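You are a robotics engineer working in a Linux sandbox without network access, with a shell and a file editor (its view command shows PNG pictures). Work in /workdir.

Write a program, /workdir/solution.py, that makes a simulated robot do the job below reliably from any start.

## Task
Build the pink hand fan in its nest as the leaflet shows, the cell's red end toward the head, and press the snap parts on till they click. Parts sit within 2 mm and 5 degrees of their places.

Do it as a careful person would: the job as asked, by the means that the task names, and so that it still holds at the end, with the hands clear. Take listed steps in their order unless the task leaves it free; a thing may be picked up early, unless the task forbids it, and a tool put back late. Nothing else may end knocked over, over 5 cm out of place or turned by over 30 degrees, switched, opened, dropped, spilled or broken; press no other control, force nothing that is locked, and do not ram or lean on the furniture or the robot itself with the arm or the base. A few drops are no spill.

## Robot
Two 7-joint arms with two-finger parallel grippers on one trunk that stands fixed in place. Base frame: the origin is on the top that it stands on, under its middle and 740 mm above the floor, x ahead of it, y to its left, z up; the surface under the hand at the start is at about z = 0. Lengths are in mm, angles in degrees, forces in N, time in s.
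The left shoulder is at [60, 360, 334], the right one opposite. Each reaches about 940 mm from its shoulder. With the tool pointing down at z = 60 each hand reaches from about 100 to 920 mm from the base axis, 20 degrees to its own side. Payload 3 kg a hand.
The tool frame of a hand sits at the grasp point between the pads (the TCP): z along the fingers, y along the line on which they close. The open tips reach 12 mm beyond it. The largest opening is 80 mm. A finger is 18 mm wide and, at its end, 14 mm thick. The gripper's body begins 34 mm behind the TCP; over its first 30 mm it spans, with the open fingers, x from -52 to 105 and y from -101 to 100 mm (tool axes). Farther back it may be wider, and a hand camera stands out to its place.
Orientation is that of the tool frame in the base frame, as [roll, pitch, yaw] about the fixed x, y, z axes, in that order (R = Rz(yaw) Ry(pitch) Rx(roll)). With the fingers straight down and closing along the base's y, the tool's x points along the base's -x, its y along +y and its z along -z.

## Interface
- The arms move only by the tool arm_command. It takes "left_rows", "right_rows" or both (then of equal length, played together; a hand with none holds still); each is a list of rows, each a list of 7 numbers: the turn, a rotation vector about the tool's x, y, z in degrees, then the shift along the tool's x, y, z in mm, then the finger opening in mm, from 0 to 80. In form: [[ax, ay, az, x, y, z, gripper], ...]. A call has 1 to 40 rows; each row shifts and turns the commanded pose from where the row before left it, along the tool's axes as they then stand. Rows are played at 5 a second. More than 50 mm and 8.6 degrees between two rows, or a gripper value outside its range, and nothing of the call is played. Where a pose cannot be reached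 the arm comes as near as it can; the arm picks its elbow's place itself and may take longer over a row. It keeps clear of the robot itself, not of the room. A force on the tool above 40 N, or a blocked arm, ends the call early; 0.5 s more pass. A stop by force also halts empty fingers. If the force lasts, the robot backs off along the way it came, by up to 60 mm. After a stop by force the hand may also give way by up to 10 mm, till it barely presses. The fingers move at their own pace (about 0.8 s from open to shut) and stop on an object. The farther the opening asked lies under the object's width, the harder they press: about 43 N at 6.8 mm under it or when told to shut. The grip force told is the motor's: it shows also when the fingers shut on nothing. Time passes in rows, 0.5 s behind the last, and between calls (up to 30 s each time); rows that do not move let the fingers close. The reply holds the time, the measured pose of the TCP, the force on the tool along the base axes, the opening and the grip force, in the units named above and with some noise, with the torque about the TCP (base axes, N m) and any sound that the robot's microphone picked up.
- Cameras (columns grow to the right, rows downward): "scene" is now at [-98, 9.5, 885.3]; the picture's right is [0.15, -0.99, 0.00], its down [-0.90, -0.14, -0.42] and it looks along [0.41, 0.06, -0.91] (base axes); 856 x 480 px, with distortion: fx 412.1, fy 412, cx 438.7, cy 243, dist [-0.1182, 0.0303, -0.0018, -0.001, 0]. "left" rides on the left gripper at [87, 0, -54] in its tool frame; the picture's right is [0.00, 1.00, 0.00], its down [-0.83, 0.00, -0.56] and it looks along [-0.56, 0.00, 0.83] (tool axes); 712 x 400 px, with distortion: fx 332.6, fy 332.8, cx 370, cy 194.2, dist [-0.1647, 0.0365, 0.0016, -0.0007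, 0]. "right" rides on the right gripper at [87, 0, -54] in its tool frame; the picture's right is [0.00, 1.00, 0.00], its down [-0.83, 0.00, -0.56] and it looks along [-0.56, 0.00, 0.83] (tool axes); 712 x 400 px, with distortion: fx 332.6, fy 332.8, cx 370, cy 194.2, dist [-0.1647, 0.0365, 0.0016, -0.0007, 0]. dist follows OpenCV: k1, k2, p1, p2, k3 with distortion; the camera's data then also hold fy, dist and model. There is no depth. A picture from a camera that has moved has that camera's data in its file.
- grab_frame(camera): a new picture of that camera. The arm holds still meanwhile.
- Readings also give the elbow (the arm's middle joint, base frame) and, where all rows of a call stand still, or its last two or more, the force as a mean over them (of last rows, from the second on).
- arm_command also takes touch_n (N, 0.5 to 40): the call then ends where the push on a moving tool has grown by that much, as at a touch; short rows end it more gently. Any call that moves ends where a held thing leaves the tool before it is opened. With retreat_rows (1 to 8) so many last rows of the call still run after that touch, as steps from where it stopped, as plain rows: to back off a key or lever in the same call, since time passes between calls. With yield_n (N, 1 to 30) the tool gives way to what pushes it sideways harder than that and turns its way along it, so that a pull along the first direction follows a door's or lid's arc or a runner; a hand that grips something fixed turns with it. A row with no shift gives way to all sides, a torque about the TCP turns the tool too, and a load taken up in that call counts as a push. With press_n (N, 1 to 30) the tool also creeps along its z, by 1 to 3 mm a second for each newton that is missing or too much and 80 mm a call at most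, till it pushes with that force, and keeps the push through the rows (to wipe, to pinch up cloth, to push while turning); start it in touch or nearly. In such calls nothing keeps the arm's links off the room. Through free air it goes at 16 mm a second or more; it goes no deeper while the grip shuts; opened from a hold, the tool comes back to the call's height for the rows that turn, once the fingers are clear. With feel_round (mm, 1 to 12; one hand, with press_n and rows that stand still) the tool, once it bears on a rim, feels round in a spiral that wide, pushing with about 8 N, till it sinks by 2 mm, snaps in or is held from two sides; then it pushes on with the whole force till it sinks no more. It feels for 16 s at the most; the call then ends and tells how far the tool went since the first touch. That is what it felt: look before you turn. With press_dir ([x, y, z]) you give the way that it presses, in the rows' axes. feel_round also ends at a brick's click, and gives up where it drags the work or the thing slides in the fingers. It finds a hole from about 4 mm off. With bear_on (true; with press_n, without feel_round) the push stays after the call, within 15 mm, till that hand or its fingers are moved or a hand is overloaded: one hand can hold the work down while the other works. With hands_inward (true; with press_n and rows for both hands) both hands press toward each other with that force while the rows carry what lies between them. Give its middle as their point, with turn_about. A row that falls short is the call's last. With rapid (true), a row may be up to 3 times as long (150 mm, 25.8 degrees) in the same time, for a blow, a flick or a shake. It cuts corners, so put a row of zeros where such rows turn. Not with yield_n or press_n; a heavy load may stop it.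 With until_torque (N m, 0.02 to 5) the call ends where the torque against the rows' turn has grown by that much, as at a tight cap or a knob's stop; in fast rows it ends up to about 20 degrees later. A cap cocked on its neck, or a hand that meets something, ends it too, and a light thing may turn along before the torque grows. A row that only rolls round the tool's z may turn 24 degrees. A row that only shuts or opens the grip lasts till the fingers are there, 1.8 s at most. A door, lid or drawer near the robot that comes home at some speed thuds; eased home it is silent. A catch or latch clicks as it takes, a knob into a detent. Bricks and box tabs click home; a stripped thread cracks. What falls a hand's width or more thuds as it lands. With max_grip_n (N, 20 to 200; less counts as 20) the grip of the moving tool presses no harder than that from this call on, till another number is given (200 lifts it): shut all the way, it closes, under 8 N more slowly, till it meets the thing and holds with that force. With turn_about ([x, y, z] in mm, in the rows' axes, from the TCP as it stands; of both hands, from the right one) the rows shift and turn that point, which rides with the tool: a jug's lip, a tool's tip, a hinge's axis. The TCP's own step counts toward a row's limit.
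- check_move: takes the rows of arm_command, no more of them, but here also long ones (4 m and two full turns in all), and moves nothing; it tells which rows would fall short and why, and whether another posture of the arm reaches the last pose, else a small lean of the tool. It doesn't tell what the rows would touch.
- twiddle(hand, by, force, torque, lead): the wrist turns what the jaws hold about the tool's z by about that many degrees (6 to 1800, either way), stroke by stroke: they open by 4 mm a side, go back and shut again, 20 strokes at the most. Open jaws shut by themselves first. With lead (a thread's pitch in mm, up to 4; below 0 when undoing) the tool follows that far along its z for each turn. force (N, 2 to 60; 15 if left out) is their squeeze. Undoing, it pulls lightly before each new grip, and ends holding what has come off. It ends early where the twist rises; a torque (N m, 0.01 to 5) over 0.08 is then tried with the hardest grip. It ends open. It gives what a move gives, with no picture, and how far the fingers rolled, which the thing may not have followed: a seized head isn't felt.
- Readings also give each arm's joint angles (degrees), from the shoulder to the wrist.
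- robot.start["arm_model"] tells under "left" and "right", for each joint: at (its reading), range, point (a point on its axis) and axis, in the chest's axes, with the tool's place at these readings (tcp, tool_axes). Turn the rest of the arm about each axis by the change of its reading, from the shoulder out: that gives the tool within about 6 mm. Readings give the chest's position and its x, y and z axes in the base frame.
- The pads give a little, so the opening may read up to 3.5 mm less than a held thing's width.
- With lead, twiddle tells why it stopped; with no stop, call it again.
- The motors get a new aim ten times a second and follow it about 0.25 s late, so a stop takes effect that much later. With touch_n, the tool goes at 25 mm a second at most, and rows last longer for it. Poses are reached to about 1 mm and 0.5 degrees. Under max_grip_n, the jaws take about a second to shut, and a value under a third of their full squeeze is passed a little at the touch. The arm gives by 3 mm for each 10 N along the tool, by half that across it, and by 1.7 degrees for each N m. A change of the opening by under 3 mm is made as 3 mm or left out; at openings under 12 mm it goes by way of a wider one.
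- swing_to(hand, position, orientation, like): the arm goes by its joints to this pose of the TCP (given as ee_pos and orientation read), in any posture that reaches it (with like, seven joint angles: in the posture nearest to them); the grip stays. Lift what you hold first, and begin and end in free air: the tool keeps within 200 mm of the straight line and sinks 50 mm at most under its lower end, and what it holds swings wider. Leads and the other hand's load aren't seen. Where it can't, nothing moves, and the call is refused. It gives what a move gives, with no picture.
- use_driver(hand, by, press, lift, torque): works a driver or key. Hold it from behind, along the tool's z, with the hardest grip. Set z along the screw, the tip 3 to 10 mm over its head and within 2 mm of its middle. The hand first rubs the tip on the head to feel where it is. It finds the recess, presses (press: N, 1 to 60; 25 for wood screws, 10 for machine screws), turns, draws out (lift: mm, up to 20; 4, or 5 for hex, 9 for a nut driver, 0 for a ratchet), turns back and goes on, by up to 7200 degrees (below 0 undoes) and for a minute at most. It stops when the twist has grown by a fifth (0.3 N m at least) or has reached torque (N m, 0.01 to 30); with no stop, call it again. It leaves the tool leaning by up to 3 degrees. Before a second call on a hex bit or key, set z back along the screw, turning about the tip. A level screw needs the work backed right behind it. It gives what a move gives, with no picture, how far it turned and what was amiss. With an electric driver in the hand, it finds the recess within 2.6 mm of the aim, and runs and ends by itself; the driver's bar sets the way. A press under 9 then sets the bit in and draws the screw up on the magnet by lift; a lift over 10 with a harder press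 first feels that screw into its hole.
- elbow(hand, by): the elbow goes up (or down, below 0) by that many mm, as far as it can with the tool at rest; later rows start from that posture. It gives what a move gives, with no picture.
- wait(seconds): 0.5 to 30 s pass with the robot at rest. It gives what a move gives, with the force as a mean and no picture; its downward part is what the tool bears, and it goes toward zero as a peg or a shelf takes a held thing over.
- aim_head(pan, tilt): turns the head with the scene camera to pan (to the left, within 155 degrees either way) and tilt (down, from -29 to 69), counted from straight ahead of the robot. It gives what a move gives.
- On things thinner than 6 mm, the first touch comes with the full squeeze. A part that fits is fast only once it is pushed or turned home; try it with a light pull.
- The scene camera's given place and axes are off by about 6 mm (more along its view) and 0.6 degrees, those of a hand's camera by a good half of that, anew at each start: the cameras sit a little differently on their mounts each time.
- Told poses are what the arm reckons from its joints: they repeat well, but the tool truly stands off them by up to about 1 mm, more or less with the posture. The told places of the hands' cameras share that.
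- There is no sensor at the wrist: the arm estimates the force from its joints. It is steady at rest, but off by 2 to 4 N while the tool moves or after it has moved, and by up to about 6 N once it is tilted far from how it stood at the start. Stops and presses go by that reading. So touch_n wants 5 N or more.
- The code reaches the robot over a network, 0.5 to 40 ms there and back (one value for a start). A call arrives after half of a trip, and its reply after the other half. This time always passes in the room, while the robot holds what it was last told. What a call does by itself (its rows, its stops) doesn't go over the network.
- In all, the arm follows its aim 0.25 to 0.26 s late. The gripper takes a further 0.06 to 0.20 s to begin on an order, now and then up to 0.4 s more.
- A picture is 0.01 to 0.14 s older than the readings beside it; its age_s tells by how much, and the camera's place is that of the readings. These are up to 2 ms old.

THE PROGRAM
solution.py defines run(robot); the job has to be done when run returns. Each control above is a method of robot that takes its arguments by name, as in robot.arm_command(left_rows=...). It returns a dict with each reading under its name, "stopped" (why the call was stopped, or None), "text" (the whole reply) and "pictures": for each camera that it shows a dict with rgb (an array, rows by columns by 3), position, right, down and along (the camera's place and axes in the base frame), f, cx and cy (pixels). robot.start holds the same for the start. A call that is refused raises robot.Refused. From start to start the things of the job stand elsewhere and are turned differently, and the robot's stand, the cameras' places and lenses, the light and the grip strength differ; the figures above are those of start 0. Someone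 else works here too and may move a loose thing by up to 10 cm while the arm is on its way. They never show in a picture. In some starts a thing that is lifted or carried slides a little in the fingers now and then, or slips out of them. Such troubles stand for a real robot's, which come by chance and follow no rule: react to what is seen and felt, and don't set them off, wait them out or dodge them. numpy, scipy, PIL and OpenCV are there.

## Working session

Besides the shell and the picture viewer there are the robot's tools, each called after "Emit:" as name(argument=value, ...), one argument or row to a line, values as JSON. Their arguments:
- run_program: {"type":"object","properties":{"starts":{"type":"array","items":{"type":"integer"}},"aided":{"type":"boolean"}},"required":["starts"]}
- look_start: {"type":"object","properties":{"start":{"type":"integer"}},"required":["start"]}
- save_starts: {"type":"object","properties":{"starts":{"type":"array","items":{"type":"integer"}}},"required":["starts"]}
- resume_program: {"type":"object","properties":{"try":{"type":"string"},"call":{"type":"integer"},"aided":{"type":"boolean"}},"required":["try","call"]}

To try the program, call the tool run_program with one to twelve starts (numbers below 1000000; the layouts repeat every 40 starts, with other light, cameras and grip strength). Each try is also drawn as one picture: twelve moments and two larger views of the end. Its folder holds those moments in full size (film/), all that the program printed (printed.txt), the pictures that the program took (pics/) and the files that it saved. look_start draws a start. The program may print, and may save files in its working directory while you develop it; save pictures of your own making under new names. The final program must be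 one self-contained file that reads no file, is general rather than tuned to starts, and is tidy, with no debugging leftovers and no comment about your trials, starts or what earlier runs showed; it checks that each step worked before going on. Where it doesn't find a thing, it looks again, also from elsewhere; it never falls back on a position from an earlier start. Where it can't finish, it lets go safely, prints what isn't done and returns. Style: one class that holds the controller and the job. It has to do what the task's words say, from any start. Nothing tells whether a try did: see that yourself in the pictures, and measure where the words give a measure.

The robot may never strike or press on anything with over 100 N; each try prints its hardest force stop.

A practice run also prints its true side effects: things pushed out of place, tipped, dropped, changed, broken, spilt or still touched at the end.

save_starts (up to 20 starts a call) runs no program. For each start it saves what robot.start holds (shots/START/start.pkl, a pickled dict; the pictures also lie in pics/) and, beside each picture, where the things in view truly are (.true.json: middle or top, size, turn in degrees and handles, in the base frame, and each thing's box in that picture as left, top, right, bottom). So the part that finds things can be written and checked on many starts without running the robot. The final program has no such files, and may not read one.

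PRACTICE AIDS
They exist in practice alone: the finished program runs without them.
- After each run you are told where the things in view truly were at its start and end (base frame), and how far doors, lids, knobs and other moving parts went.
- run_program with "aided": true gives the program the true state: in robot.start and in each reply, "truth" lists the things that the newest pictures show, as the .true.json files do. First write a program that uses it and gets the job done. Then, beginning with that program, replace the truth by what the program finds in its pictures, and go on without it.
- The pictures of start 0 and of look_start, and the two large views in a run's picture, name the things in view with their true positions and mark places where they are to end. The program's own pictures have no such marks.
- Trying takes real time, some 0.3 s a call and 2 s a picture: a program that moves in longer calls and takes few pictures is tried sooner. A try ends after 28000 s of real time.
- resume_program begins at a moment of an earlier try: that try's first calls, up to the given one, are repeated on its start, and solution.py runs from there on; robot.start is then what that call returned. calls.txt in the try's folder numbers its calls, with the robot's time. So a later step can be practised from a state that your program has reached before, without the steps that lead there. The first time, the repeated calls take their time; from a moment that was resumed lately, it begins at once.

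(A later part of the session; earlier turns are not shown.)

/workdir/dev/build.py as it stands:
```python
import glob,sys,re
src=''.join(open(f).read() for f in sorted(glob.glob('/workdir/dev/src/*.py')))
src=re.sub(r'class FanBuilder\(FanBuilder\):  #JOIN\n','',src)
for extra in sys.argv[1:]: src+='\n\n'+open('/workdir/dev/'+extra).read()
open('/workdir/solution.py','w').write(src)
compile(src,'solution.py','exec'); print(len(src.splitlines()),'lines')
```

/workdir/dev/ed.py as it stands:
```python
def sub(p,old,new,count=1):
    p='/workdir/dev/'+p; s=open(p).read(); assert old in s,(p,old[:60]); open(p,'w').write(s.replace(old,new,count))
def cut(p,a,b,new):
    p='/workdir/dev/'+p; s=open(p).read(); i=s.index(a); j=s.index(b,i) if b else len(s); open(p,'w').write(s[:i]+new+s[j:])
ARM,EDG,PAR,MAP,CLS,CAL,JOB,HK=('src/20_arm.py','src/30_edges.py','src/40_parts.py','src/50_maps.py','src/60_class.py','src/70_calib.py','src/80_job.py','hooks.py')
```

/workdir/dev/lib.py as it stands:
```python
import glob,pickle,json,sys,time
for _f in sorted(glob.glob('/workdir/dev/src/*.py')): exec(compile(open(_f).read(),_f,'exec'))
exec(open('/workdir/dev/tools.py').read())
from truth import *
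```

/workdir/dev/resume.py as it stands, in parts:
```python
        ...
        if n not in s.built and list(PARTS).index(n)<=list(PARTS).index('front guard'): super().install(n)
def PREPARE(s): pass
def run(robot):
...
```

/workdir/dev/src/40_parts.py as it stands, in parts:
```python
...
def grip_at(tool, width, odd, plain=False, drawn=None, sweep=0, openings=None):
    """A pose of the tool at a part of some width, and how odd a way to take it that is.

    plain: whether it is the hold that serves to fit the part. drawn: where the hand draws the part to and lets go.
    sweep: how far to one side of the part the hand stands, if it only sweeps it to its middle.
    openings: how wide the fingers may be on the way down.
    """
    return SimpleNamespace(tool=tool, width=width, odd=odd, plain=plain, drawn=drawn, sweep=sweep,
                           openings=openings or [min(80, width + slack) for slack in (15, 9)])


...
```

```bash
cd /workdir; cat dev/src/60_class* dev/src/70_calib*
```

```text
# ---------------------------------------------------------------- the controller and the job

class FanBuilder:
    """Drives the two arms and builds the fan."""

    def __init__(self, robot):
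        self.robot = robot
        self.state = dict(robot.start)
        self.opening = {side: 80.0 for side in SIDES}
        self.aim = {}               # where a hand is commanded to be, as far as that is known
        self.trail = {side: [] for side in SIDES}   # postures that each arm has swung from
        self.bumps = 0
        self.mount = {side: inv(self.tool(side)) @ told_pose(robot.start["pictures"][side]) for side in SIDES}
        self.mount["scene"] = np.eye(4)
        self.gains = {camera: np.ones(3) for camera in self.mount}
        self.nest = None            # pose of the nest
        self.nest_for = {}          # pose of the nest as each arm with a calibrated camera reckons it
        self.fan = shift(z=PLATE)   # pose of the back shell in the nest
        self.room = ROBOT_BODY      # bodies that stay where they are
        self.leaflet = None
        self.flat = footprints()    # map cells on which nothing unknown stands
        self.clutter = None         # distance from each map cell to anything that is not known to be flat
        self.places = {}            # pose of each part that lies loose
        self.misled = []            # names and places that did not stand a closer look
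        self.slipped = set()        # names of parts that have slipped from a hand
        self.built = []             # names of the parts that sit in the fan
        self.barred = []            # sides and tool poses of grips that did not work
        self.clicked = False
        self.held = None            # side, name and pose in the tool of the part in a hand

    # ------------------------------------------------------------ readings and short moves

    def call(self, control, **arguments):
        reply = getattr(self.robot, control)(**arguments)
        self.state.update(reply)
        if control not in ("wait", "grab_frame"):
            self.aim = {}
        self.clicked |= any(word in str(reply.get("heard")) for word in ("snap", "click"))
        return reply

    def tool(self, side):
        rotation = Rotation.from_euler("xyz", self.state[side + "_orientation"], degrees=True)
        return pose_of(self.state[side + "_ee_pos"], rotation.as_matrix())

    def joints(self, side):
        return np.array(self.state[side + "_joint angles"], float)

    def force(self, side):
        return np.array(self.state[side + "_force"], float)

    def rows_to(self, side, goal, step):
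        """Rows that lead straight to a goal, step mm at a time."""
        way = inv(self.aim.get(side, self.tool(side))) @ goal
        rotation = turn_vector(way)
        count = int(np.clip(np.ceil(max(norm(way[:3, 3]) / step, norm(rotation) / 6)), 1, 38))
        return [[*(rotation / count).tolist(), *(way[:3, 3] @ nudge(np.r_[0, 0, 0, rotation * i / count])[:3, :3]
                                                 / count).tolist(), self.opening[side]] for i in range(count)]

    def glide(self, side, goal, step=20.0, **options):
        """Moves a hand in a straight line and tells whether it got there."""
        for _ in range(3):
            reply = self.call("arm_command", **{side + "_rows": self.rows_to(side, goal, step)}, **options)
            if options or "left the tool" not in str(reply["stopped"]):
                break
        miss = inv(goal) @ self.tool(side)
        if not reply["stopped"] and norm(miss[:3, 3]) < 2:
            self.aim[side] = goal @ nudge(0.35 * np.r_[miss[:3, 3], turn_vector(miss)])
        return not reply["stopped"] and norm(miss[:3, 3]) < 4

    def can_glide(self, side, goal):
        return "fall short" not in self.robot.check_move(**{side + "_rows": self.rows_to(side, goal, 20.0)})["text"]

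    def set_fingers(self, side, opening):
        self.opening[side] = float(opening)
        return self.call("arm_command", **{side + "_rows": [[0, 0, 0, 0, 0, 0, self.opening[side]]]})

    # ------------------------------------------------------------ long moves

    def tool_balls(self, side):
        """The hand, its fingers and what it holds, as balls in the tool frame."""
        if not self.held or self.held.side != side:
            return np.r_[HAND_BALLS, finger_balls(self.opening[side])]
        corners = np.concatenate([body.corners[::3] for body in posed(self.held.pose, MODELS[self.held.name])])
        fingers = finger_balls(self.state[side + "_grip_width"])
        return np.r_[HAND_BALLS, fingers, np.c_[corners, np.ones(len(corners))]]

    def obstacles(self, without=None):
        return self.room + self.known_bodies(without)

    def known_bodies(self, without=None):
        """The nest, the fan as far as it is built, and the loose things."""
        bodies = posed(self.nest, self.station(SOLIDS)) if self.nest is not None else []
        return bodies + [body for name, pose in self.places.items() if name != without
                         for body in posed(pose, MODELS[name])]

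    def station(self, models):
        """The nest and what is built in it, in the nest's frame."""
        return NEST + [body for name in self.built for body in posed(self.fan @ PARTS[name].seat, models[name])]

    def gaps(self, centres, radii, bodies):
        """The gap from each ball to the bodies and to what stands, unknown, on the table."""
        gap = clearance(centres, radii, bodies)
        if self.clutter is not None:
            row, column = map_cells(centres)
            gap = np.minimum(gap, np.hypot(self.clutter[row, column], np.maximum(centres[..., 2] - CLUTTER, 0)) - radii)
        return gap

    def posture_for(self, side, poses, bodies, in_tool):
        """The easiest clear posture for the first pose from which rows reach the others, and its cost."""
        found = postures(side, poses[0], 3)
        cost = strain(found) + 0.15 * np.abs(found - self.joints(side)).sum(1)
        for pose in poses[1:]:
            others = postures(side, pose, 3)
            if not len(found) or not len(others):
                return None, np.inf
            apart = cdist(found, others, w=(0.2, 1, 0.2, 1, 1, 1, 1))
            cost += np.where(apart.min(1) < 35, 0.5 * strain(others[apart.argmin(1)]), np.inf)
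        order = np.argsort(cost)[:40]
        centres, radii = arm_balls(side, found[order], in_tool)
        clear = (self.gaps(centres, radii, bodies) > 8) & (clearance(centres, radii, COLUMNS) > 3)
        clear = (clear & ((centres[..., 2] - radii > 50) | (radii < 60))).all(1)
        order = order[clear & np.isfinite(cost[order])]
        return (found[order[0]], cost[order[0]]) if len(order) else (None, np.inf)

    def swing_is_clear(self, side, start, goal, bodies, in_tool):
        """Whether the joints can go evenly from one posture to another without the arm meeting anything."""
        share = np.linspace(0, 1, 5 + int(np.abs(goal - start).max() / 2.5))[:, None]
        path = start + share * (goal - start)
        tcp, axes = link_frames(side, path)[7]
        if norm(tcp - tcp[0] - share * (tcp[-1] - tcp[0]), axis=1).max() > 170:
            return False
        if tcp[:, 2].min() < min(tcp[0, 2], tcp[-1, 2]) - 35 or (self.held and axes[:, 2, 2].max() > -0.6):
            return False
        centres, radii = arm_balls(side, path, in_tool)
        gap = np.minimum(self.gaps(centres, radii, bodies), centres[..., 2] - radii)
        near_ends = np.minimum(*(gap[end] + 0.1 * norm(tcp - tcp[end], axis=1)[:, None] for end in (0, -1))) - 3
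        return (gap > np.maximum(np.minimum(near_ends, 6), np.minimum(near_ends.min(1)[:, None], 18))).all()

    def route(self, side, goal, refused):
        """The quickest row of clear swings to a posture, or None."""
        start, bodies, in_tool = self.joints(side), self.obstacles() + COLUMNS, self.tool_balls(side)
        stations = way_stations(side, start, goal)
        stations = stations[self.gaps(*arm_balls(side, stations, in_tool), bodies).min(1) > 18]
        nodes = np.array([start, goal, *stations, *self.trail[side][-12:]])
        cost = 40 + cdist(nodes, nodes)
        if self.held:
            cost += 0.5 * link_frames(side, nodes)[7][0][:, 2]
        for first, second in refused:
            cost[np.ix_(norm(nodes - first, axis=1) < 8, norm(nodes - second, axis=1) < 8)] = np.inf
        checked = set()
        for _ in range(800):
            before = dijkstra(cost, indices=0, return_predecessors=True)[1]
            if before[1] < 0:
                break
            path = [1]
            while path[0]:
                path.insert(0, before[path[0]])
            for leg in zip(path, path[1:]):
                if leg not in checked and not self.swing_is_clear(side, *nodes[list(leg)], bodies, in_tool):
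                    cost[leg] = np.inf
                    break
                checked.add(leg)
            else:
                return nodes[path[1:]]
        return None

    def swing(self, side, goal):
        """Swings an arm to a posture, in shorter legs where the controller finds no way for a long one.

        Returns the last reply, or None where even a short leg is refused.
        """
        pose = tool_at(side, goal)
        angles = Rotation.from_matrix(pose[:3, :3]).as_euler("xyz", degrees=True)
        try:
            return self.call("swing_to", hand=side, position=pose[:3, 3].tolist(), orientation=angles.tolist(),
                             like=goal.tolist())
        except self.robot.Refused:
            start = self.joints(side)
        if norm(np.r_[goal[0] + goal[2] - start[0] - start[2], (goal - start)[[1, 3, 4, 5, 6]]]) < 20:
            return None
        reply = self.swing(side, (start + goal) / 2)
        moved = norm(self.joints(side) - start) > 3
        return reply if reply is None or reply["stopped"] else self.swing(side, goal) if moved else None

    def travel(self, side, goal):
        """Takes an arm to a posture and tells whether it got there."""
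        refused = []
        for _ in range(5):
            hopeless = sum(np.array_equal(station, goal) for _, station in refused) > 1
            path = None if hopeless else self.route(side, goal, refused)
            if path is None:
                return False
            for station in path:
                self.trail[side].append(self.joints(side))
                reply = self.swing(side, station)
                if reply is None:
                    refused.append((self.joints(side), station))
                    break
                if reply["stopped"]:
                    if "left the tool" not in reply["stopped"]:
                        return self.back_off(side)
                    if self.held:
                        self.note_slip()
                        return False
                    break
            else:
                return True
        return False

    def back_off(self, side):
        """Takes an arm that has met something back the way it came, and gives up the job if that happens again."""
        self.bumps += 1
        self.swing(side, self.trail[side][-1])
        if self.bumps == 2:
            raise RuntimeError("the arms keep meeting something that the cameras did not show")
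        return False

    def park(self, side):
        """Folds an arm up, out of the other's way and out of the scene camera's view."""
        return np.abs(self.joints(side) - PARKED).max() < 12 or self.travel(side, PARKED)

    def take_turn(self, side):
        """Parks the other arm."""
        if not self.park(SIDES[1 - SIDES.index(side)]):
            raise RuntimeError("an arm finds no way to its parking place")
        return True

    # ------------------------------------------------------------ pictures

    def snap(self, camera):
        """Takes a picture and returns it as a view."""
        if camera in SIDES:
            self.call("wait", seconds=0.5)
        return self.view_of(camera, self.call("grab_frame", camera=camera)["pictures"][camera])

    def view_of(self, camera, picture):
        """A picture in even colours, with its camera's pose and lens and with the bodies that cover part of it."""
        rgb = (picture["rgb"] * self.gains[camera]).astype(np.float32)
        mat = rgb[::4, ::4][is_mat(rgb[::4, ::4])]
        if len(mat) > 500:
            rgb *= np.float32(PALETTE["mat"][0][1] / np.median(mat[:, 1]))
        carrier = self.tool(camera) if camera in SIDES else told_pose(picture)
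        view = SimpleNamespace(camera=camera, pose=carrier @ self.mount[camera], rgb=rgb,
                               focal=np.array([picture["f"], picture["fy"]]), dist=picture["dist"],
                               centre=np.array([picture["cx"], picture["cy"]]), covers=[])
        if camera in SIDES:
            view.covers = posed(inv(self.mount[camera]), finger_bodies(self.state[camera + "_grip_width"]))
        return view

class FanBuilder(FanBuilder):  #JOIN
    def is_hidden(self, point, tool):
        """Whether something in the room stands between a point and the camera of a hand at this pose."""
        return clearance(np.linspace(placed(tool, EYE), point, 30), 3.0, self.room).min() < 0

    def view_from(self, side, point, distance, yaws):
        """Aims a hand's camera at a point from the easiest of some directions and returns its view, or None."""
        bodies, in_tool, options = self.obstacles(), self.tool_balls(side), []
        for yaw in yaws:
            tool = shift(*point, yaw) @ DOWN @ shift(*-(EYE + distance * GAZE))
            posture, cost = self.posture_for(side, [tool], bodies, in_tool)
            options.append((posture, cost - 30 * (yaw == yaws[0]) + 500 * self.is_hidden(point, tool)))
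        for posture, _ in sorted(options, key=lambda option: option[1])[:3]:
            if posture is not None and self.take_turn(side) and self.travel(side, posture):
                return self.snap(side)
        return None

    def look_down_on(self, point, distances):
        """A view of a point from well above, with whichever hand gets there, or None."""
        sides = sorted(self.nest_for, key=lambda side: abs(norm((point - SHOULDER[side])[:2]) - 450))
        views = (self.view_from(side, point, distance, range(0, 360, 45)) for distance in distances for side in sides)
        return next(filter(None, views), None)

    def find_nest(self, view, near, radius):
        """The pose of the nest in a view, or None. Its plate sets the camera's white balance."""
        fits = [fit_pose([view], self.station(MODELS), pose @ flip, [5, 5, 5, 0.1, 0.1, 3], (8, 5, 3, 2.5))
                for _, pose in spot(view, "nest", near, radius, 2)
                for flip in (np.eye(4), shift(-120, yaw=180))]
        fit = max(fits, key=lambda fit: fit.count)
        if fit.share < 0.4 or fit.count < 100:
            return None
        spots = np.array([[(x, y, PLATE) for x in range(-170, 50, 6) for y in (-60, -52, -44, -36, 36, 60)]])
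        colours, seen = top_view(view, placed(fit.pose, spots))
        plate = np.median(colours[seen], 0)
        self.gains[view.camera] = self.gains[view.camera] * plate[1] / plate
        return fit.pose

    def find_room(self, view):
        """Places the leaflet, the next station's leaflet, and a wall at the mat's far edge and at its left one."""
        yaws = yaw_of(self.nest) + np.arange(-9, 10, 3)
        self.leaflet = match(view, LOOKS["leaflet"], placed(self.nest, (140, 0, 0)), 100, yaws)[0][1]
        colours, seen = top_view(view, map_points(0))
        mat = cv2.erode((is_mat(colours) & seen).astype(np.uint8), np.ones((9, 9))) > 0
        far, left = placed(inv(self.nest), map_points(0)[mat]).max(0)[:2] + 7
        walls = [prism(oblong(far, 2000, -2000, 2000), 0, 1500), prism(oblong(-2000, 2000, left, 2000), 0, 1500)]
        leaflets = posed(self.leaflet, [solid(tent(5))]) + posed(self.nest @ shift(100, -900), [solid(tent(25))])
        self.room = ROBOT_BODY + posed(self.nest, walls) + leaflets

    def get_bearings(self):
        """Finds the nest and the room with the scene camera, which looks round if it must."""
        view, (pan, tilt) = self.view_of("scene", self.robot.start["pictures"]["scene"]), (0, 60)
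        for aside in (0, 25, -25, 50, -50, None):
            pose = self.find_nest(view, (380, 150, 0), 420)
            if pose is not None:
                self.nest = shift(*pose[:2, 3], 0, yaw_of(pose))
                self.find_room(view)
                return self.carve(view)
            if aside is not None:
                for side in SIDES:
                    self.glide(side, shift(-30, 0, 50) @ self.tool(side))
                self.call("aim_head", pan=pan + aside, tilt=tilt)
                view = self.snap("scene")
        raise RuntimeError("the nest was not found")

    def rise(self, side):
        """Lifts a hand above the leaflet's top edge; fingers that are close to its sheet first follow its slope."""
        fingers = finger_balls(self.opening[side])
        if clearance(placed(self.tool(side), fingers[:, :3]), fingers[:, 3], posed(self.leaflet, [solid(tent(0))])).min() < 35:
            self.glide(side, shift(*self.leaflet[:3, :3] @ (14, 0, 40)) @ self.tool(side), 5, touch_n=7)
        if self.tool(side)[2, 3] < 320:
            self.glide(side, shift(z=330 - self.tool(side)[2, 3]) @ self.tool(side))

    def calibrate(self, side):
        """Finds how a hand's camera sits on its mount from views of the nest from several sides."""
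        nest, views = self.nest, []
        for x, distance, yaws in ((-55, 250, (0, 30, -30)), (10, 165, (-90, -60, -30)), (-130, 165, (-90, -60, -120)),
                                  (-130, 165, (90, 60, 120)), (10, 165, (90, 60, 30))):
            view = self.view_from(side, placed(nest, (x, 0, PLATE)), distance, yaws)
            if view and not views:
                seen = self.find_nest(view, nest[:3, 3], 50)
                nest = nest if seen is None else shift(*seen[:2, 3], 0, yaw_of(nest))
            views += [view] if view else []
        if len(views) < 3:
            return
        cameras = [inv(view.pose) @ nest for view in views]

        def poses_for(numbers):
            return [inv(nudge(numbers[:6])) @ camera @ nudge(numbers[6:12]) @ shift(*offset)
                    for camera, offset in zip(cameras, numbers[12:].reshape(-1, 3))]

        spread = np.r_[5, 5, 5, 0.5, 0.5, 0.5, 8, 8, 0.02, 0.01, 0.01, 2, np.full(3 * len(views), 0.06)]
        numbers, share, _ = fit_edges(views, NEST, poses_for, spread, (24, 16, 10, 6, 4, 3, 2.5, 2.5))
        if share > 0.5:
            self.mount[side] = self.mount[side] @ nudge(numbers[:6])
            self.nest = self.nest_for[side] = nest @ nudge(numbers[6:12])

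    # ------------------------------------------------------------ finding the parts

    def carve(self, view):
        """Adds what a view shows of bare mat and known things to the map of where nothing unknown stands."""
        points = map_points(0)
        colours, seen = top_view(view, points)
        if view.camera in SIDES:
            seen &= norm(points - view.pose[:3, 3], axis=-1) < 3 * view.pose[2, 3]
        self.flat |= seen & (is_mat(colours) | silhouette(view.pose[:3, 3], self.known_bodies(), 12))
        unknown = cv2.morphologyEx((~self.flat).astype(np.uint8), cv2.MORPH_OPEN, np.ones((5, 5)))
        self.clutter = CELL * cv2.distanceTransform(1 - unknown, cv2.DIST_L2, 5)

    def note_parts(self, view, names, near, radius):
        """Enters the things that a view shows by their colours."""
        view = SimpleNamespace(**vars(view))
        leaflet = posed(inv(view.pose) @ self.leaflet, [solid(tent(8))])
        view.covers = view.covers + leaflet * bool((leaflet[0].corners[:, 2] > 0.5 * norm(leaflet[0].corners, axis=1)).all())
        for name in names:
            taken = [] if name in PARTS and PARTS[name].rides else self.known_bodies()
            centre = np.concatenate([body.corners for body in MODELS[name]]).mean(0) * (1, 1, 0) + (0, 0, 2)
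            options = [(score * 0.6 ** sum(other == name and norm(place - pose[:3, 3]) < 25 for other, place in self.misled),
                        pose) for score, pose in spot(view, name, near, radius)
                       if clearance(placed(pose, centre)[None], 0.0, taken + self.room)[0] > 0]
            score, pose = max(options, key=lambda option: option[0], default=(0, None))
            if score > (PARTS[name].least if name in PARTS else 0.6):
                self.places[name] = pose

    def survey(self):
        """Looks over the table with both arms parked, and starts a new list and map of what lies on it."""
        for side in SIDES:
            self.park(side)
        view = self.snap("scene")
        seen = self.find_nest(view, self.nest[:3, 3], 50)
        if seen is not None and self.nest_for:
            self.mount["scene"] = self.mount["scene"] @ inv(view.pose) @ self.nest @ inv(seen) @ view.pose
        view = self.view_of("scene", self.state["pictures"]["scene"])
        self.find_room(view)
        self.places, self.flat = {}, footprints() | silhouette((0, 0, 1e6), self.room[len(ROBOT_BODY):], 14)
        wanted = ["back shell", "front guard", "rotor", "badge", "handle shell", "cell rest", "clamp ring", "motor",
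                  "push button", "cell", "switch board"]
        self.note_parts(view, [name for name in wanted if name not in self.built], placed(self.nest, (-110, 0, 0)), 520)
        self.carve(view)

    def search(self, name):
        """Looks for a part that is not on the list: with the scene camera, then from above with the hands."""
        self.survey()
        missed = [place for other, place in self.misled if other == name]
        first = missed[:2] + [placed(self.nest, (-60, 0, 0))] * (name in self.slipped)
        spots = [placed(self.nest, (x, y, 0)) for x in (-330, -130, 60, 230) for y in (-380, -150, 150, 380)
                 if x < 100 or abs(y) > 200]
        while name not in self.places and spots:
            hidden = map_points(0)[~self.flat][::20]
            unseen = [(norm(hidden - point, axis=1) < 130).sum() for point in spots]
            point = first.pop(0) if first else spots.pop(int(np.argmax(unseen)))
            view = self.look_down_on(point, (300, 220))
            if view:
                missing = [other for other in PARTS if other not in self.places and other not in self.built]
                self.note_parts(view, missing, point, 260)
                fit = None if name in self.places else self.identify(view, name, shift(*point), 200)
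                if fit and fit.share > 0.7 and all(norm(place - fit.pose[:3, 3]) > 25 for place in missed):
                    self.places[name] = fit.pose
                self.carve(view)
        if name not in self.places and missed:
            self.misled = [entry for entry in self.misled if entry[0] != name]
            self.survey()
        return name in self.places

    def fit_part(self, view, name, guess):
        """Fits a part's edges from a rough pose: flat on the mat or, where that suits them better, raised or leaning."""
        model, yaw = MODELS[name], 6 if name in TURNS else 0.01
        guesses = [guess @ shift(yaw=angle) for angle in range(0, 360, {"handle shell": 180, "switch board": 90}.get(name, 360))]
        flat = max((fit_pose([view], model, shift(*start[:2, 3], 0, yaw_of(start)), [5, 5, 0.02, 0.01, 0.01, yaw],
                             (*first, 5, 3, 2.5)) for start in guesses for first in ((8,), (20, 12, 8))),
                   key=lambda fit: fit.count)
        if flat.share > 0.5 and not (PARTS[name].rides or name in self.slipped or guess[2, 3] > 2):
            return flat
        toward = (view.pose[:3, 3] - guess[:3, 3]) / view.pose[2, 3]
        leans = [np.eye(4), turn(1, 18), turn(1, -18)] + [turn(0, 18), turn(0, -18)] * (name != "cell")
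        spread = [5, 5, 5, 0.01 if name == "cell" else 10, 10, yaw]
        free = max((fit_pose([view], model, shift(*toward * rise) @ start @ lean, spread, (12, 8, 5, 3, 2.5, 2.5))
                    for start in (flat.pose, *guesses) for rise in (0, 10) for lean in leans), key=lambda fit: fit.count)
        askew = free.pose[2, 3] > 2 or tilt_of(free.pose) > 6
        return free if askew and free.count > 1.1 * flat.count else flat

    def depth_in_plate(self, name, pose, height):
        """How far the point at some height under a part's middle lies inside the nest's plate."""
        point = placed(pose, (PARTS[name].main.x, 0, 0)) + (0, 0, height)
        return -clearance(point[None], 0.0, posed(self.nest, NEST[:1]))[0]

    def identify(self, view, name, believed, radius):
        """The best fit of a part's edges at its likely places round a pose, or None.

        A part that has slipped from a hand is also sought on top of the nest and the fan.
        """
        leads = spot(view, name, believed[:3, 3] * (1, 1, 0), radius, 2)
        for height in range(10, 51, 8) if name in self.slipped else ():
            leads += [lead for lead in spot(view, name, placed(self.nest, (-60, 0, height)), 130, 1)
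                      if self.depth_in_plate(name, lead[1], 5 - height) > -10]
        leads.sort(key=lambda lead: -lead[0])
        close = sum(score > 0.85 * leads[0][0] for score, _ in leads[:3])
        hunch = match(view, LOOKS[name], believed[:3, 3], 2, [yaw_of(believed)])
        rated = []
        for group in (leads[:close] + hunch, leads[close:3]):
            for score, guess in (lead for lead in group if lead[0] > 0.5 * PARTS[name].least):
                fit = self.fit_part(view, name, guess)
                if fit.share > 0.4 and fit.count > 20 and self.depth_in_plate(name, fit.pose, 2.5) < 1:
                    if fit.share > 0.75:
                        return fit
                    rated.append((score * fit.share ** 2, fit))
            if rated:
                return max(rated, key=lambda option: option[0])[1]
        return None

    def examine(self, view, name):
        """Measures a part, and the things round it, in a hand's view. A part that isn't there leaves the list.

        Tells whether the measure is sure: a good fit, or one that bears out what was believed.
        """
        believed = self.places.pop(name)
        for other, pose in self.places.items():
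            if tilt_of(pose) < 1 and in_sight(view, placed(inv(view.pose), pose[:3, 3]), 20):
                fit = fit_pose([view], MODELS[other], pose, [4, 4, 0.02, 0.01, 0.01, 3 if other in TURNS else 0.01])
                if fit.share > 0.6 and fit.count > 25:
                    self.places[other] = fit.pose
        fit, steady = self.identify(view, name, believed, 130), False
        if fit:
            change = inv(believed) @ fit.pose
            turned = abs(wrapped(yaw_of(change), 360 if name == "handle shell" else TURNS.get(name, (1,))[0]))
            steady = norm(change[:3, 3]) < 3.5 and max(turned, tilt_of(change)) < 6
        if steady or (fit and fit.share > 0.5):
            self.places[name] = fit.pose
        else:
            self.misled.append((name, believed[:3, 3]))
        self.carve(view)
        return name in self.places and (steady or fit.share > 0.7)
```

```bash
cd /workdir/dev; cat > /tmp/e.py <<'EOF'
from ed import *
sub(PAR,'[min(80, width + slack) for slack in (15, 9)]','[width + 15, width + 9]')
EOF
PYTHONPATH=. python /tmp/e.py; grep -n "" ../runs/027_start125/calls.txt | sed -n 195,212p | cut -c1-200; python mkresume.py 027_start125 "hover rotor" -1 "front guard"; sed -i "s/^def PREPARE(s): pass/def PREPARE(s): s.slipped={'rotor'}/" resume.py; grep -n "PREPARE" resume.py; grep -n -A25 "===== rotor" ../runs/027_start125/log.txt | cut -c1-200
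```

```text
195:195 287.3 s wait
196:196 287.3 s grab_frame
197:197 288.5 s arm_command
198:198 289.5 s arm_command
199:199 291.4 s swing_to
200:200 296.6 s swing_to
201:201 298.7 s swing_to
202:202 300.9 s swing_to
203:203 304.0 s swing_to
204:204 305.1 s wait
205:205 305.1 s grab_frame
206:206 310.6 s swing_to
207:207 310.6 s grab_frame
208:208 317.4 s swing_to
209:209 320.2 s swing_to
210:210 321.2 s wait
211:211 321.2 s grab_frame
212:212 324.0 s swing_to
['back shell', 'motor', 'clamp ring'] 305.1 {'left': [0.96, 1.0, 1.12], 'right': [0.98, 1.0, 1.12]}
13:    def clear_the_way(s): PREPARE(s)
16:def PREPARE(s): s.slipped={'rotor'}
54:===== rotor 161 257.1
55- grip rotor ('right', 31, 'direct', 40, -17, 0, '', '', '', [42, 18, 1, 141, -1, 21, 61]) 1.1
56- fit rotor [407.68 -30.18  -0.  ] 24 tilt 0 0.78 154
57- grip rotor ('right', 30, 'direct', 40, -16, 0, '', '', '', [44, 18, -1, 141, 1, 21, 59]) 0.6
58- gripped [-0.01 -0.01  0.   -0.05] ('TRUE', [0.4, -0.5, 13.7], 0, -79)
59- take True 174 24.2 36.2
60-  swing right [413. 330. 101.] [63. 59.  0. 61. -0. 60. 43.] [-10. -19.   0.  38.   0. -18.   8.] stopped (right hand): the held thing left the tool; the commanded pose is now the measured one
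61-  STOP 175 swing_to stopped (right hand): the held thing left the tool; the commanded pose is now the measured one
62- insert False ([457.0, 168.0, 7.0], [0.0, 14.0], 13.0, 0)
63- grip rotor ('right', 39, 'direct', 40, 3, 0, '', '', '', [53, 41, 0, 99, 0, 40, 51]) 0.3
64- fit rotor [457.12 167.64  -0.  ] 42 tilt 0 0.78 156
65- grip rotor ('right', 37, 'direct', 40, 2, 0, '', '', '', [53, 40, 0, 101, 0, 39, 51]) 0.3
66- gripped [-0.01  0.01  0.   -0.23] ('TRUE', [-0.1, -0.2, 13.8], 0, -79)
67- take True 188 24.2 36.3
68- insert False ([413.0, 331.0, 72.0], [65.0, 79.0], 31.0, 0)
69- grip rotor None 4.4
70-  swing right [397. 158. 463.] [52. 11.  6. 85. -1. 84. 43.] [ 10.  48.  -4. -25.   0. -24.   1.] stopped (right hand): the held thing left the tool; the commanded pose is now the measured one
71-  STOP 190 swing_to stopped (right hand): the held thing left the tool; the commanded pose is now the measured one
72- fit rotor [444.26 321.02  11.94] 27 tilt 7 0.24 46
73- fit rotor [427.34 318.37  12.23] 12 tilt 34 0.24 47
74- unsure rotor False
75- search rotor
76-survey 197 guard(377,730) badge(115,90) shell(473,604) rest(287,166) button(423,234) cell(125,6) board(345,66)
77-survey 243 guard(377,730) badge(115,90) shell(471,602) rest(287,166) button(423,234) cell(125,6) board(343,66)
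78- search -> False
79---- move aside cell {}
```

```bash
cd /workdir; python dev/build.py hooks.py resume.py; python -c "import ast;ast.parse(open('solution.py').read())"; wc -l solution.py
```

```text
1744 lines
1744 solution.py
```

Emit:
resume_program(
  try="027_start125",
  call=205,
  aided=true,
)

```text
start 125: the program ran to its end; ended at 393 s after 72 calls; force stops 0; side effects: none; picture: runs/031_start125/film.png
truly, at the start (base frame, mm): fan back shell middle [255.0, 537.0, 10.0], turned -85.0 degrees; small fan motor middle [380.0, 152.0, 13.0], turned 159.0 degrees; switch board middle [346.0, 64.0, 10.0], turned 50.0 degrees; motor clamp ring middle [463.0, 161.0, 5.0], turned -54.0 degrees; six-bladed rotor middle [407.0, -30.0, 7.0], turned -5.0 degrees; front guard middle [377.0, 731.0, 16.0], turned 35.0 degrees; guard badge middle [115.0, 90.0, 5.0], turned -126.0 degrees; rechargeable cell middle [124.0, 6.0, 9.0], turned 99.0 degrees; handle shell middle [472.0, 603.0, 9.0], turned 99.0 degrees; push button middle [423.0, 235.0, 5.0], turned 5.0 degrees; hand fan leaflet middle [627.0, 330.0, 133.0], turned -90.0 degrees; cell rest middle [288.0, 165.0, 9.0], turned -90.0 degrees; unfinished fan middle [381.0, -163.0, 34.0], turned -93.0 degrees; unfinished fan middle [466.0, -248.0, 34.0], turned -87.0 degrees
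truly, at the end (base frame, mm): fan back shell middle [354.0, 330.0, 20.0], turned -90.0 degrees; switch board middle [346.0, 64.0, 10.0], turned 50.0 degrees; six-bladed rotor middle [414.0, 329.0, 37.0], turned 33.0 degrees; front guard middle [414.0, 329.0, 40.0], turned -5.0 degrees; guard badge middle [115.0, 90.0, 5.0], turned -126.0 degrees; rechargeable cell middle [124.0, 6.0, 9.0], turned 99.0 degrees; handle shell middle [472.0, 603.0, 9.0], turned 99.0 degrees; push button middle [423.0, 235.0, 5.0], turned 5.0 degrees
The fan is built.
real 65 cpu 14
```

```bash
cd /workdir; cut -c1-190 runs/031_start125/log.txt; mkdir -p keep/src_031; cp dev/src/* keep/src_031/; python dev/build.py hooks.py
```

```text
survey 3 guard(377,730) rotor(457,156) badge(115,90) shell(473,604) rest(289,166) button(423,234) cell(125,6) board(345,66)
===== rotor 3 310.0
 grip rotor ('left', 79, 'direct', 40, -20, 0, '', '', '', [28, 15, 0, 147, 0, 18, 7]) 0.5
 fit rotor [457.31 156.23  -0.  ] 41 tilt 0 0.77 154
 grip rotor ('left', 24, 'direct', 40, -19, 0, '', '', '', [29, 15, -2, 147, 1, 18, 7]) 0.4
 gripped [-0.01  0.09  0.04  0.16] ('TRUE', [0.3, 0.1, 13.6], 0, -60)
 take True 16 24.2 36.3
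  swing left [414. 330. 101.] [  5.  -1.   0. 164.   0.  17.   5.] [ 10.  -0. -10.  -0.  -1.   0.   0.] None
 slide True [-0.    1.45 -0.  ] [0.34 0.47 0.47 0.47] ('TRUE', [-0.0, 0.3, 15.0], 0, -57)
 fan [ 0.03  0.01  0.12 -0.01] [ 0.25 -0.04 -0.01]
 lower 0.8 [[-0.2, -0.3, 0.0], [-0.3, -0.3, 0.8], [0.4, -0.2, 3.8]] [-0.2  0.2  2.7] 24
 press True 0.7/12 -0.5/8 0.0/0 [-0.58 -0.66]
 insert True ([413.0, 330.0, 37.0], [30.0, 44.0], 33.0, 0)
===== front guard 29 348.6
 grip front guard ('left', 37, 'direct', 43, 60, 0, '', '', '', [-50, 17, 1, 140, -1, 24, 11]) 0.8
 fit front guard [453.81 681.54   0.02] 0 tilt 0 0.85 261
 grip front guard ('left', 34, 'direct', 43, 40, 0, '', '', '', [-40, 19, 0, 136, 0, 25, 1]) 0.4
 fit front guard [453.81 681.57   0.  ] 0 tilt 0 0.94 277
 grip front guard ('left', 30, 'direct', 43, 40, 0, '', '', '', [-40, 19, 0, 136, 0, 25, 1]) 0.5
 gripped [-0.13 -0.01 -0.01  0.  ] ('TRUE', [-0.2, 0.3, 21.2], 0, 86)
 take True 47 28.2 35.5
 slide True [ 0.  0. -0.] [0.68 0.68 0.68 0.68] ('TRUE', [-0.5, -0.0, 21.2], 0, 86)
 fan [-0.   -0.14  0.35 -0.02] [ 0.06 -0.04 -0.03]
 lower 1.1 [[-0.4, -0.1, -0.0], [-0.2, -0.2, -0.3], [0.5, -0.1, 4.1]] [-1.5 -0.6  3.7] 55
 press True 1.0/6 1.0/7 1.0/11 0.9/16 0.7/20 -0.4/20 -0.4/2 [ 0.4  -0.09]
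 insert True ([414.0, 329.0, 40.0], [24.0, 56.0], -5.0, 0)
The fan is built.
real 65 cpu 14
1716 lines
```

```bash
cd /workdir; ls runs/031_start125/pics | head; head -8 runs/031_start125/calls.txt; ls runs/027_start125/pics | sed -n 15,45p | tr '\n' ' '; sed -n 79,100p runs/027_start125/log.txt | cut -c1-160
```

```text
239_left.json
239_left.png
240_left.json
240_left.png
241_right.json
241_right.png
242_scene.json
242_scene.png
244_scene.json
244_scene.png
1 4.2 s arm_command
2 6.5 s swing_to
3 8.7 s swing_to
4 9.7 s wait
5 9.8 s grab_frame
6 14.8 s swing_to
7 15.8 s wait
8 15.9 s grab_frame
028_right.json 028_right.png 031_right.json 031_right.png 036_right.json 036_right.png 040_right.json 040_right.png 043_right.json 043_right.png 047_scene.json 047_scene.png 054_right.json 054_right.png 061_right.json 061_right.png 074_left.json 074_left.png 077_scene.json 077_scene.png 082_left.json 082_left.png 087_left.json 087_left.png 093_left.json 093_left.png 102_left.json 102_left.png 107_left.json 107_left.png 131_right.json --- move aside cell {}
 grip cell ('right', 87, 'aside', 33.0, -170, 0, '', '', '', [76, 9, 1, 159, 0, 12, -113]) 2.5
 fit cell [123.92   5.84   0.  ] -171 tilt 0 0.99 108
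 grip cell ('right', 26, 'aside', 33.0, -171, 0, '', '', '', [74, 9, 2, 159, -2, 12, -111]) 1.9
 take True 255 16.5 35.8
 handy? cell [238.  30.] 180 ('right', 63, np.True_)
 lower 0.2 [[-0.4, -0.1, 0.1], [-0.4, -0.1, -0.0], [-0.1, 0.6, 8.2]] [ 0.1 -1.2  2.1] 261
 aside cell True [237.4   30.69 179.79]
 search rotor
survey 266 guard(377,730) badge(115,90) shell(471,602) rest(287,166) button(423,234) cell(239,36) board(345,66)
 search -> False
--- move aside switch board {}
 grip switch board ('left', 30, 'aside', 27, -47, 0, '', '', '', [46, 12, 0, 154, 0, 14, -1]) 0.1
 fit switch board [342.92  66.55  -0.  ] 140 tilt 0 0.95 74
 grip switch board ('left', 4, 'aside', 27, -40, 0, '', '', '', [44, 12, 2, 154, -1, 14, 7]) 0.1
 take True 322 11.0 35.5
 handy? switch board [387.   5.] 135 ('right', 99, np.True_)
 lower 1.9 [[-0.2, -0.2, 0.3], [-0.3, -0.3, 0.6], [-0.3, -0.7, 9.9]] [-0.7  0.9  2.4] 328
 aside switch board True [387.15   4.07 134.95]
 search rotor
survey 332 guard(377,730) badge(115,90) shell(471,602) rest(287,166) button(423,236) cell(239,36) board(389,4)
  swing left [392. 730. 195.] [-38.   3. -10. 137.   1.  40. -49.] [-9.  0.  9.  0. -1. -0.  1.] None
```

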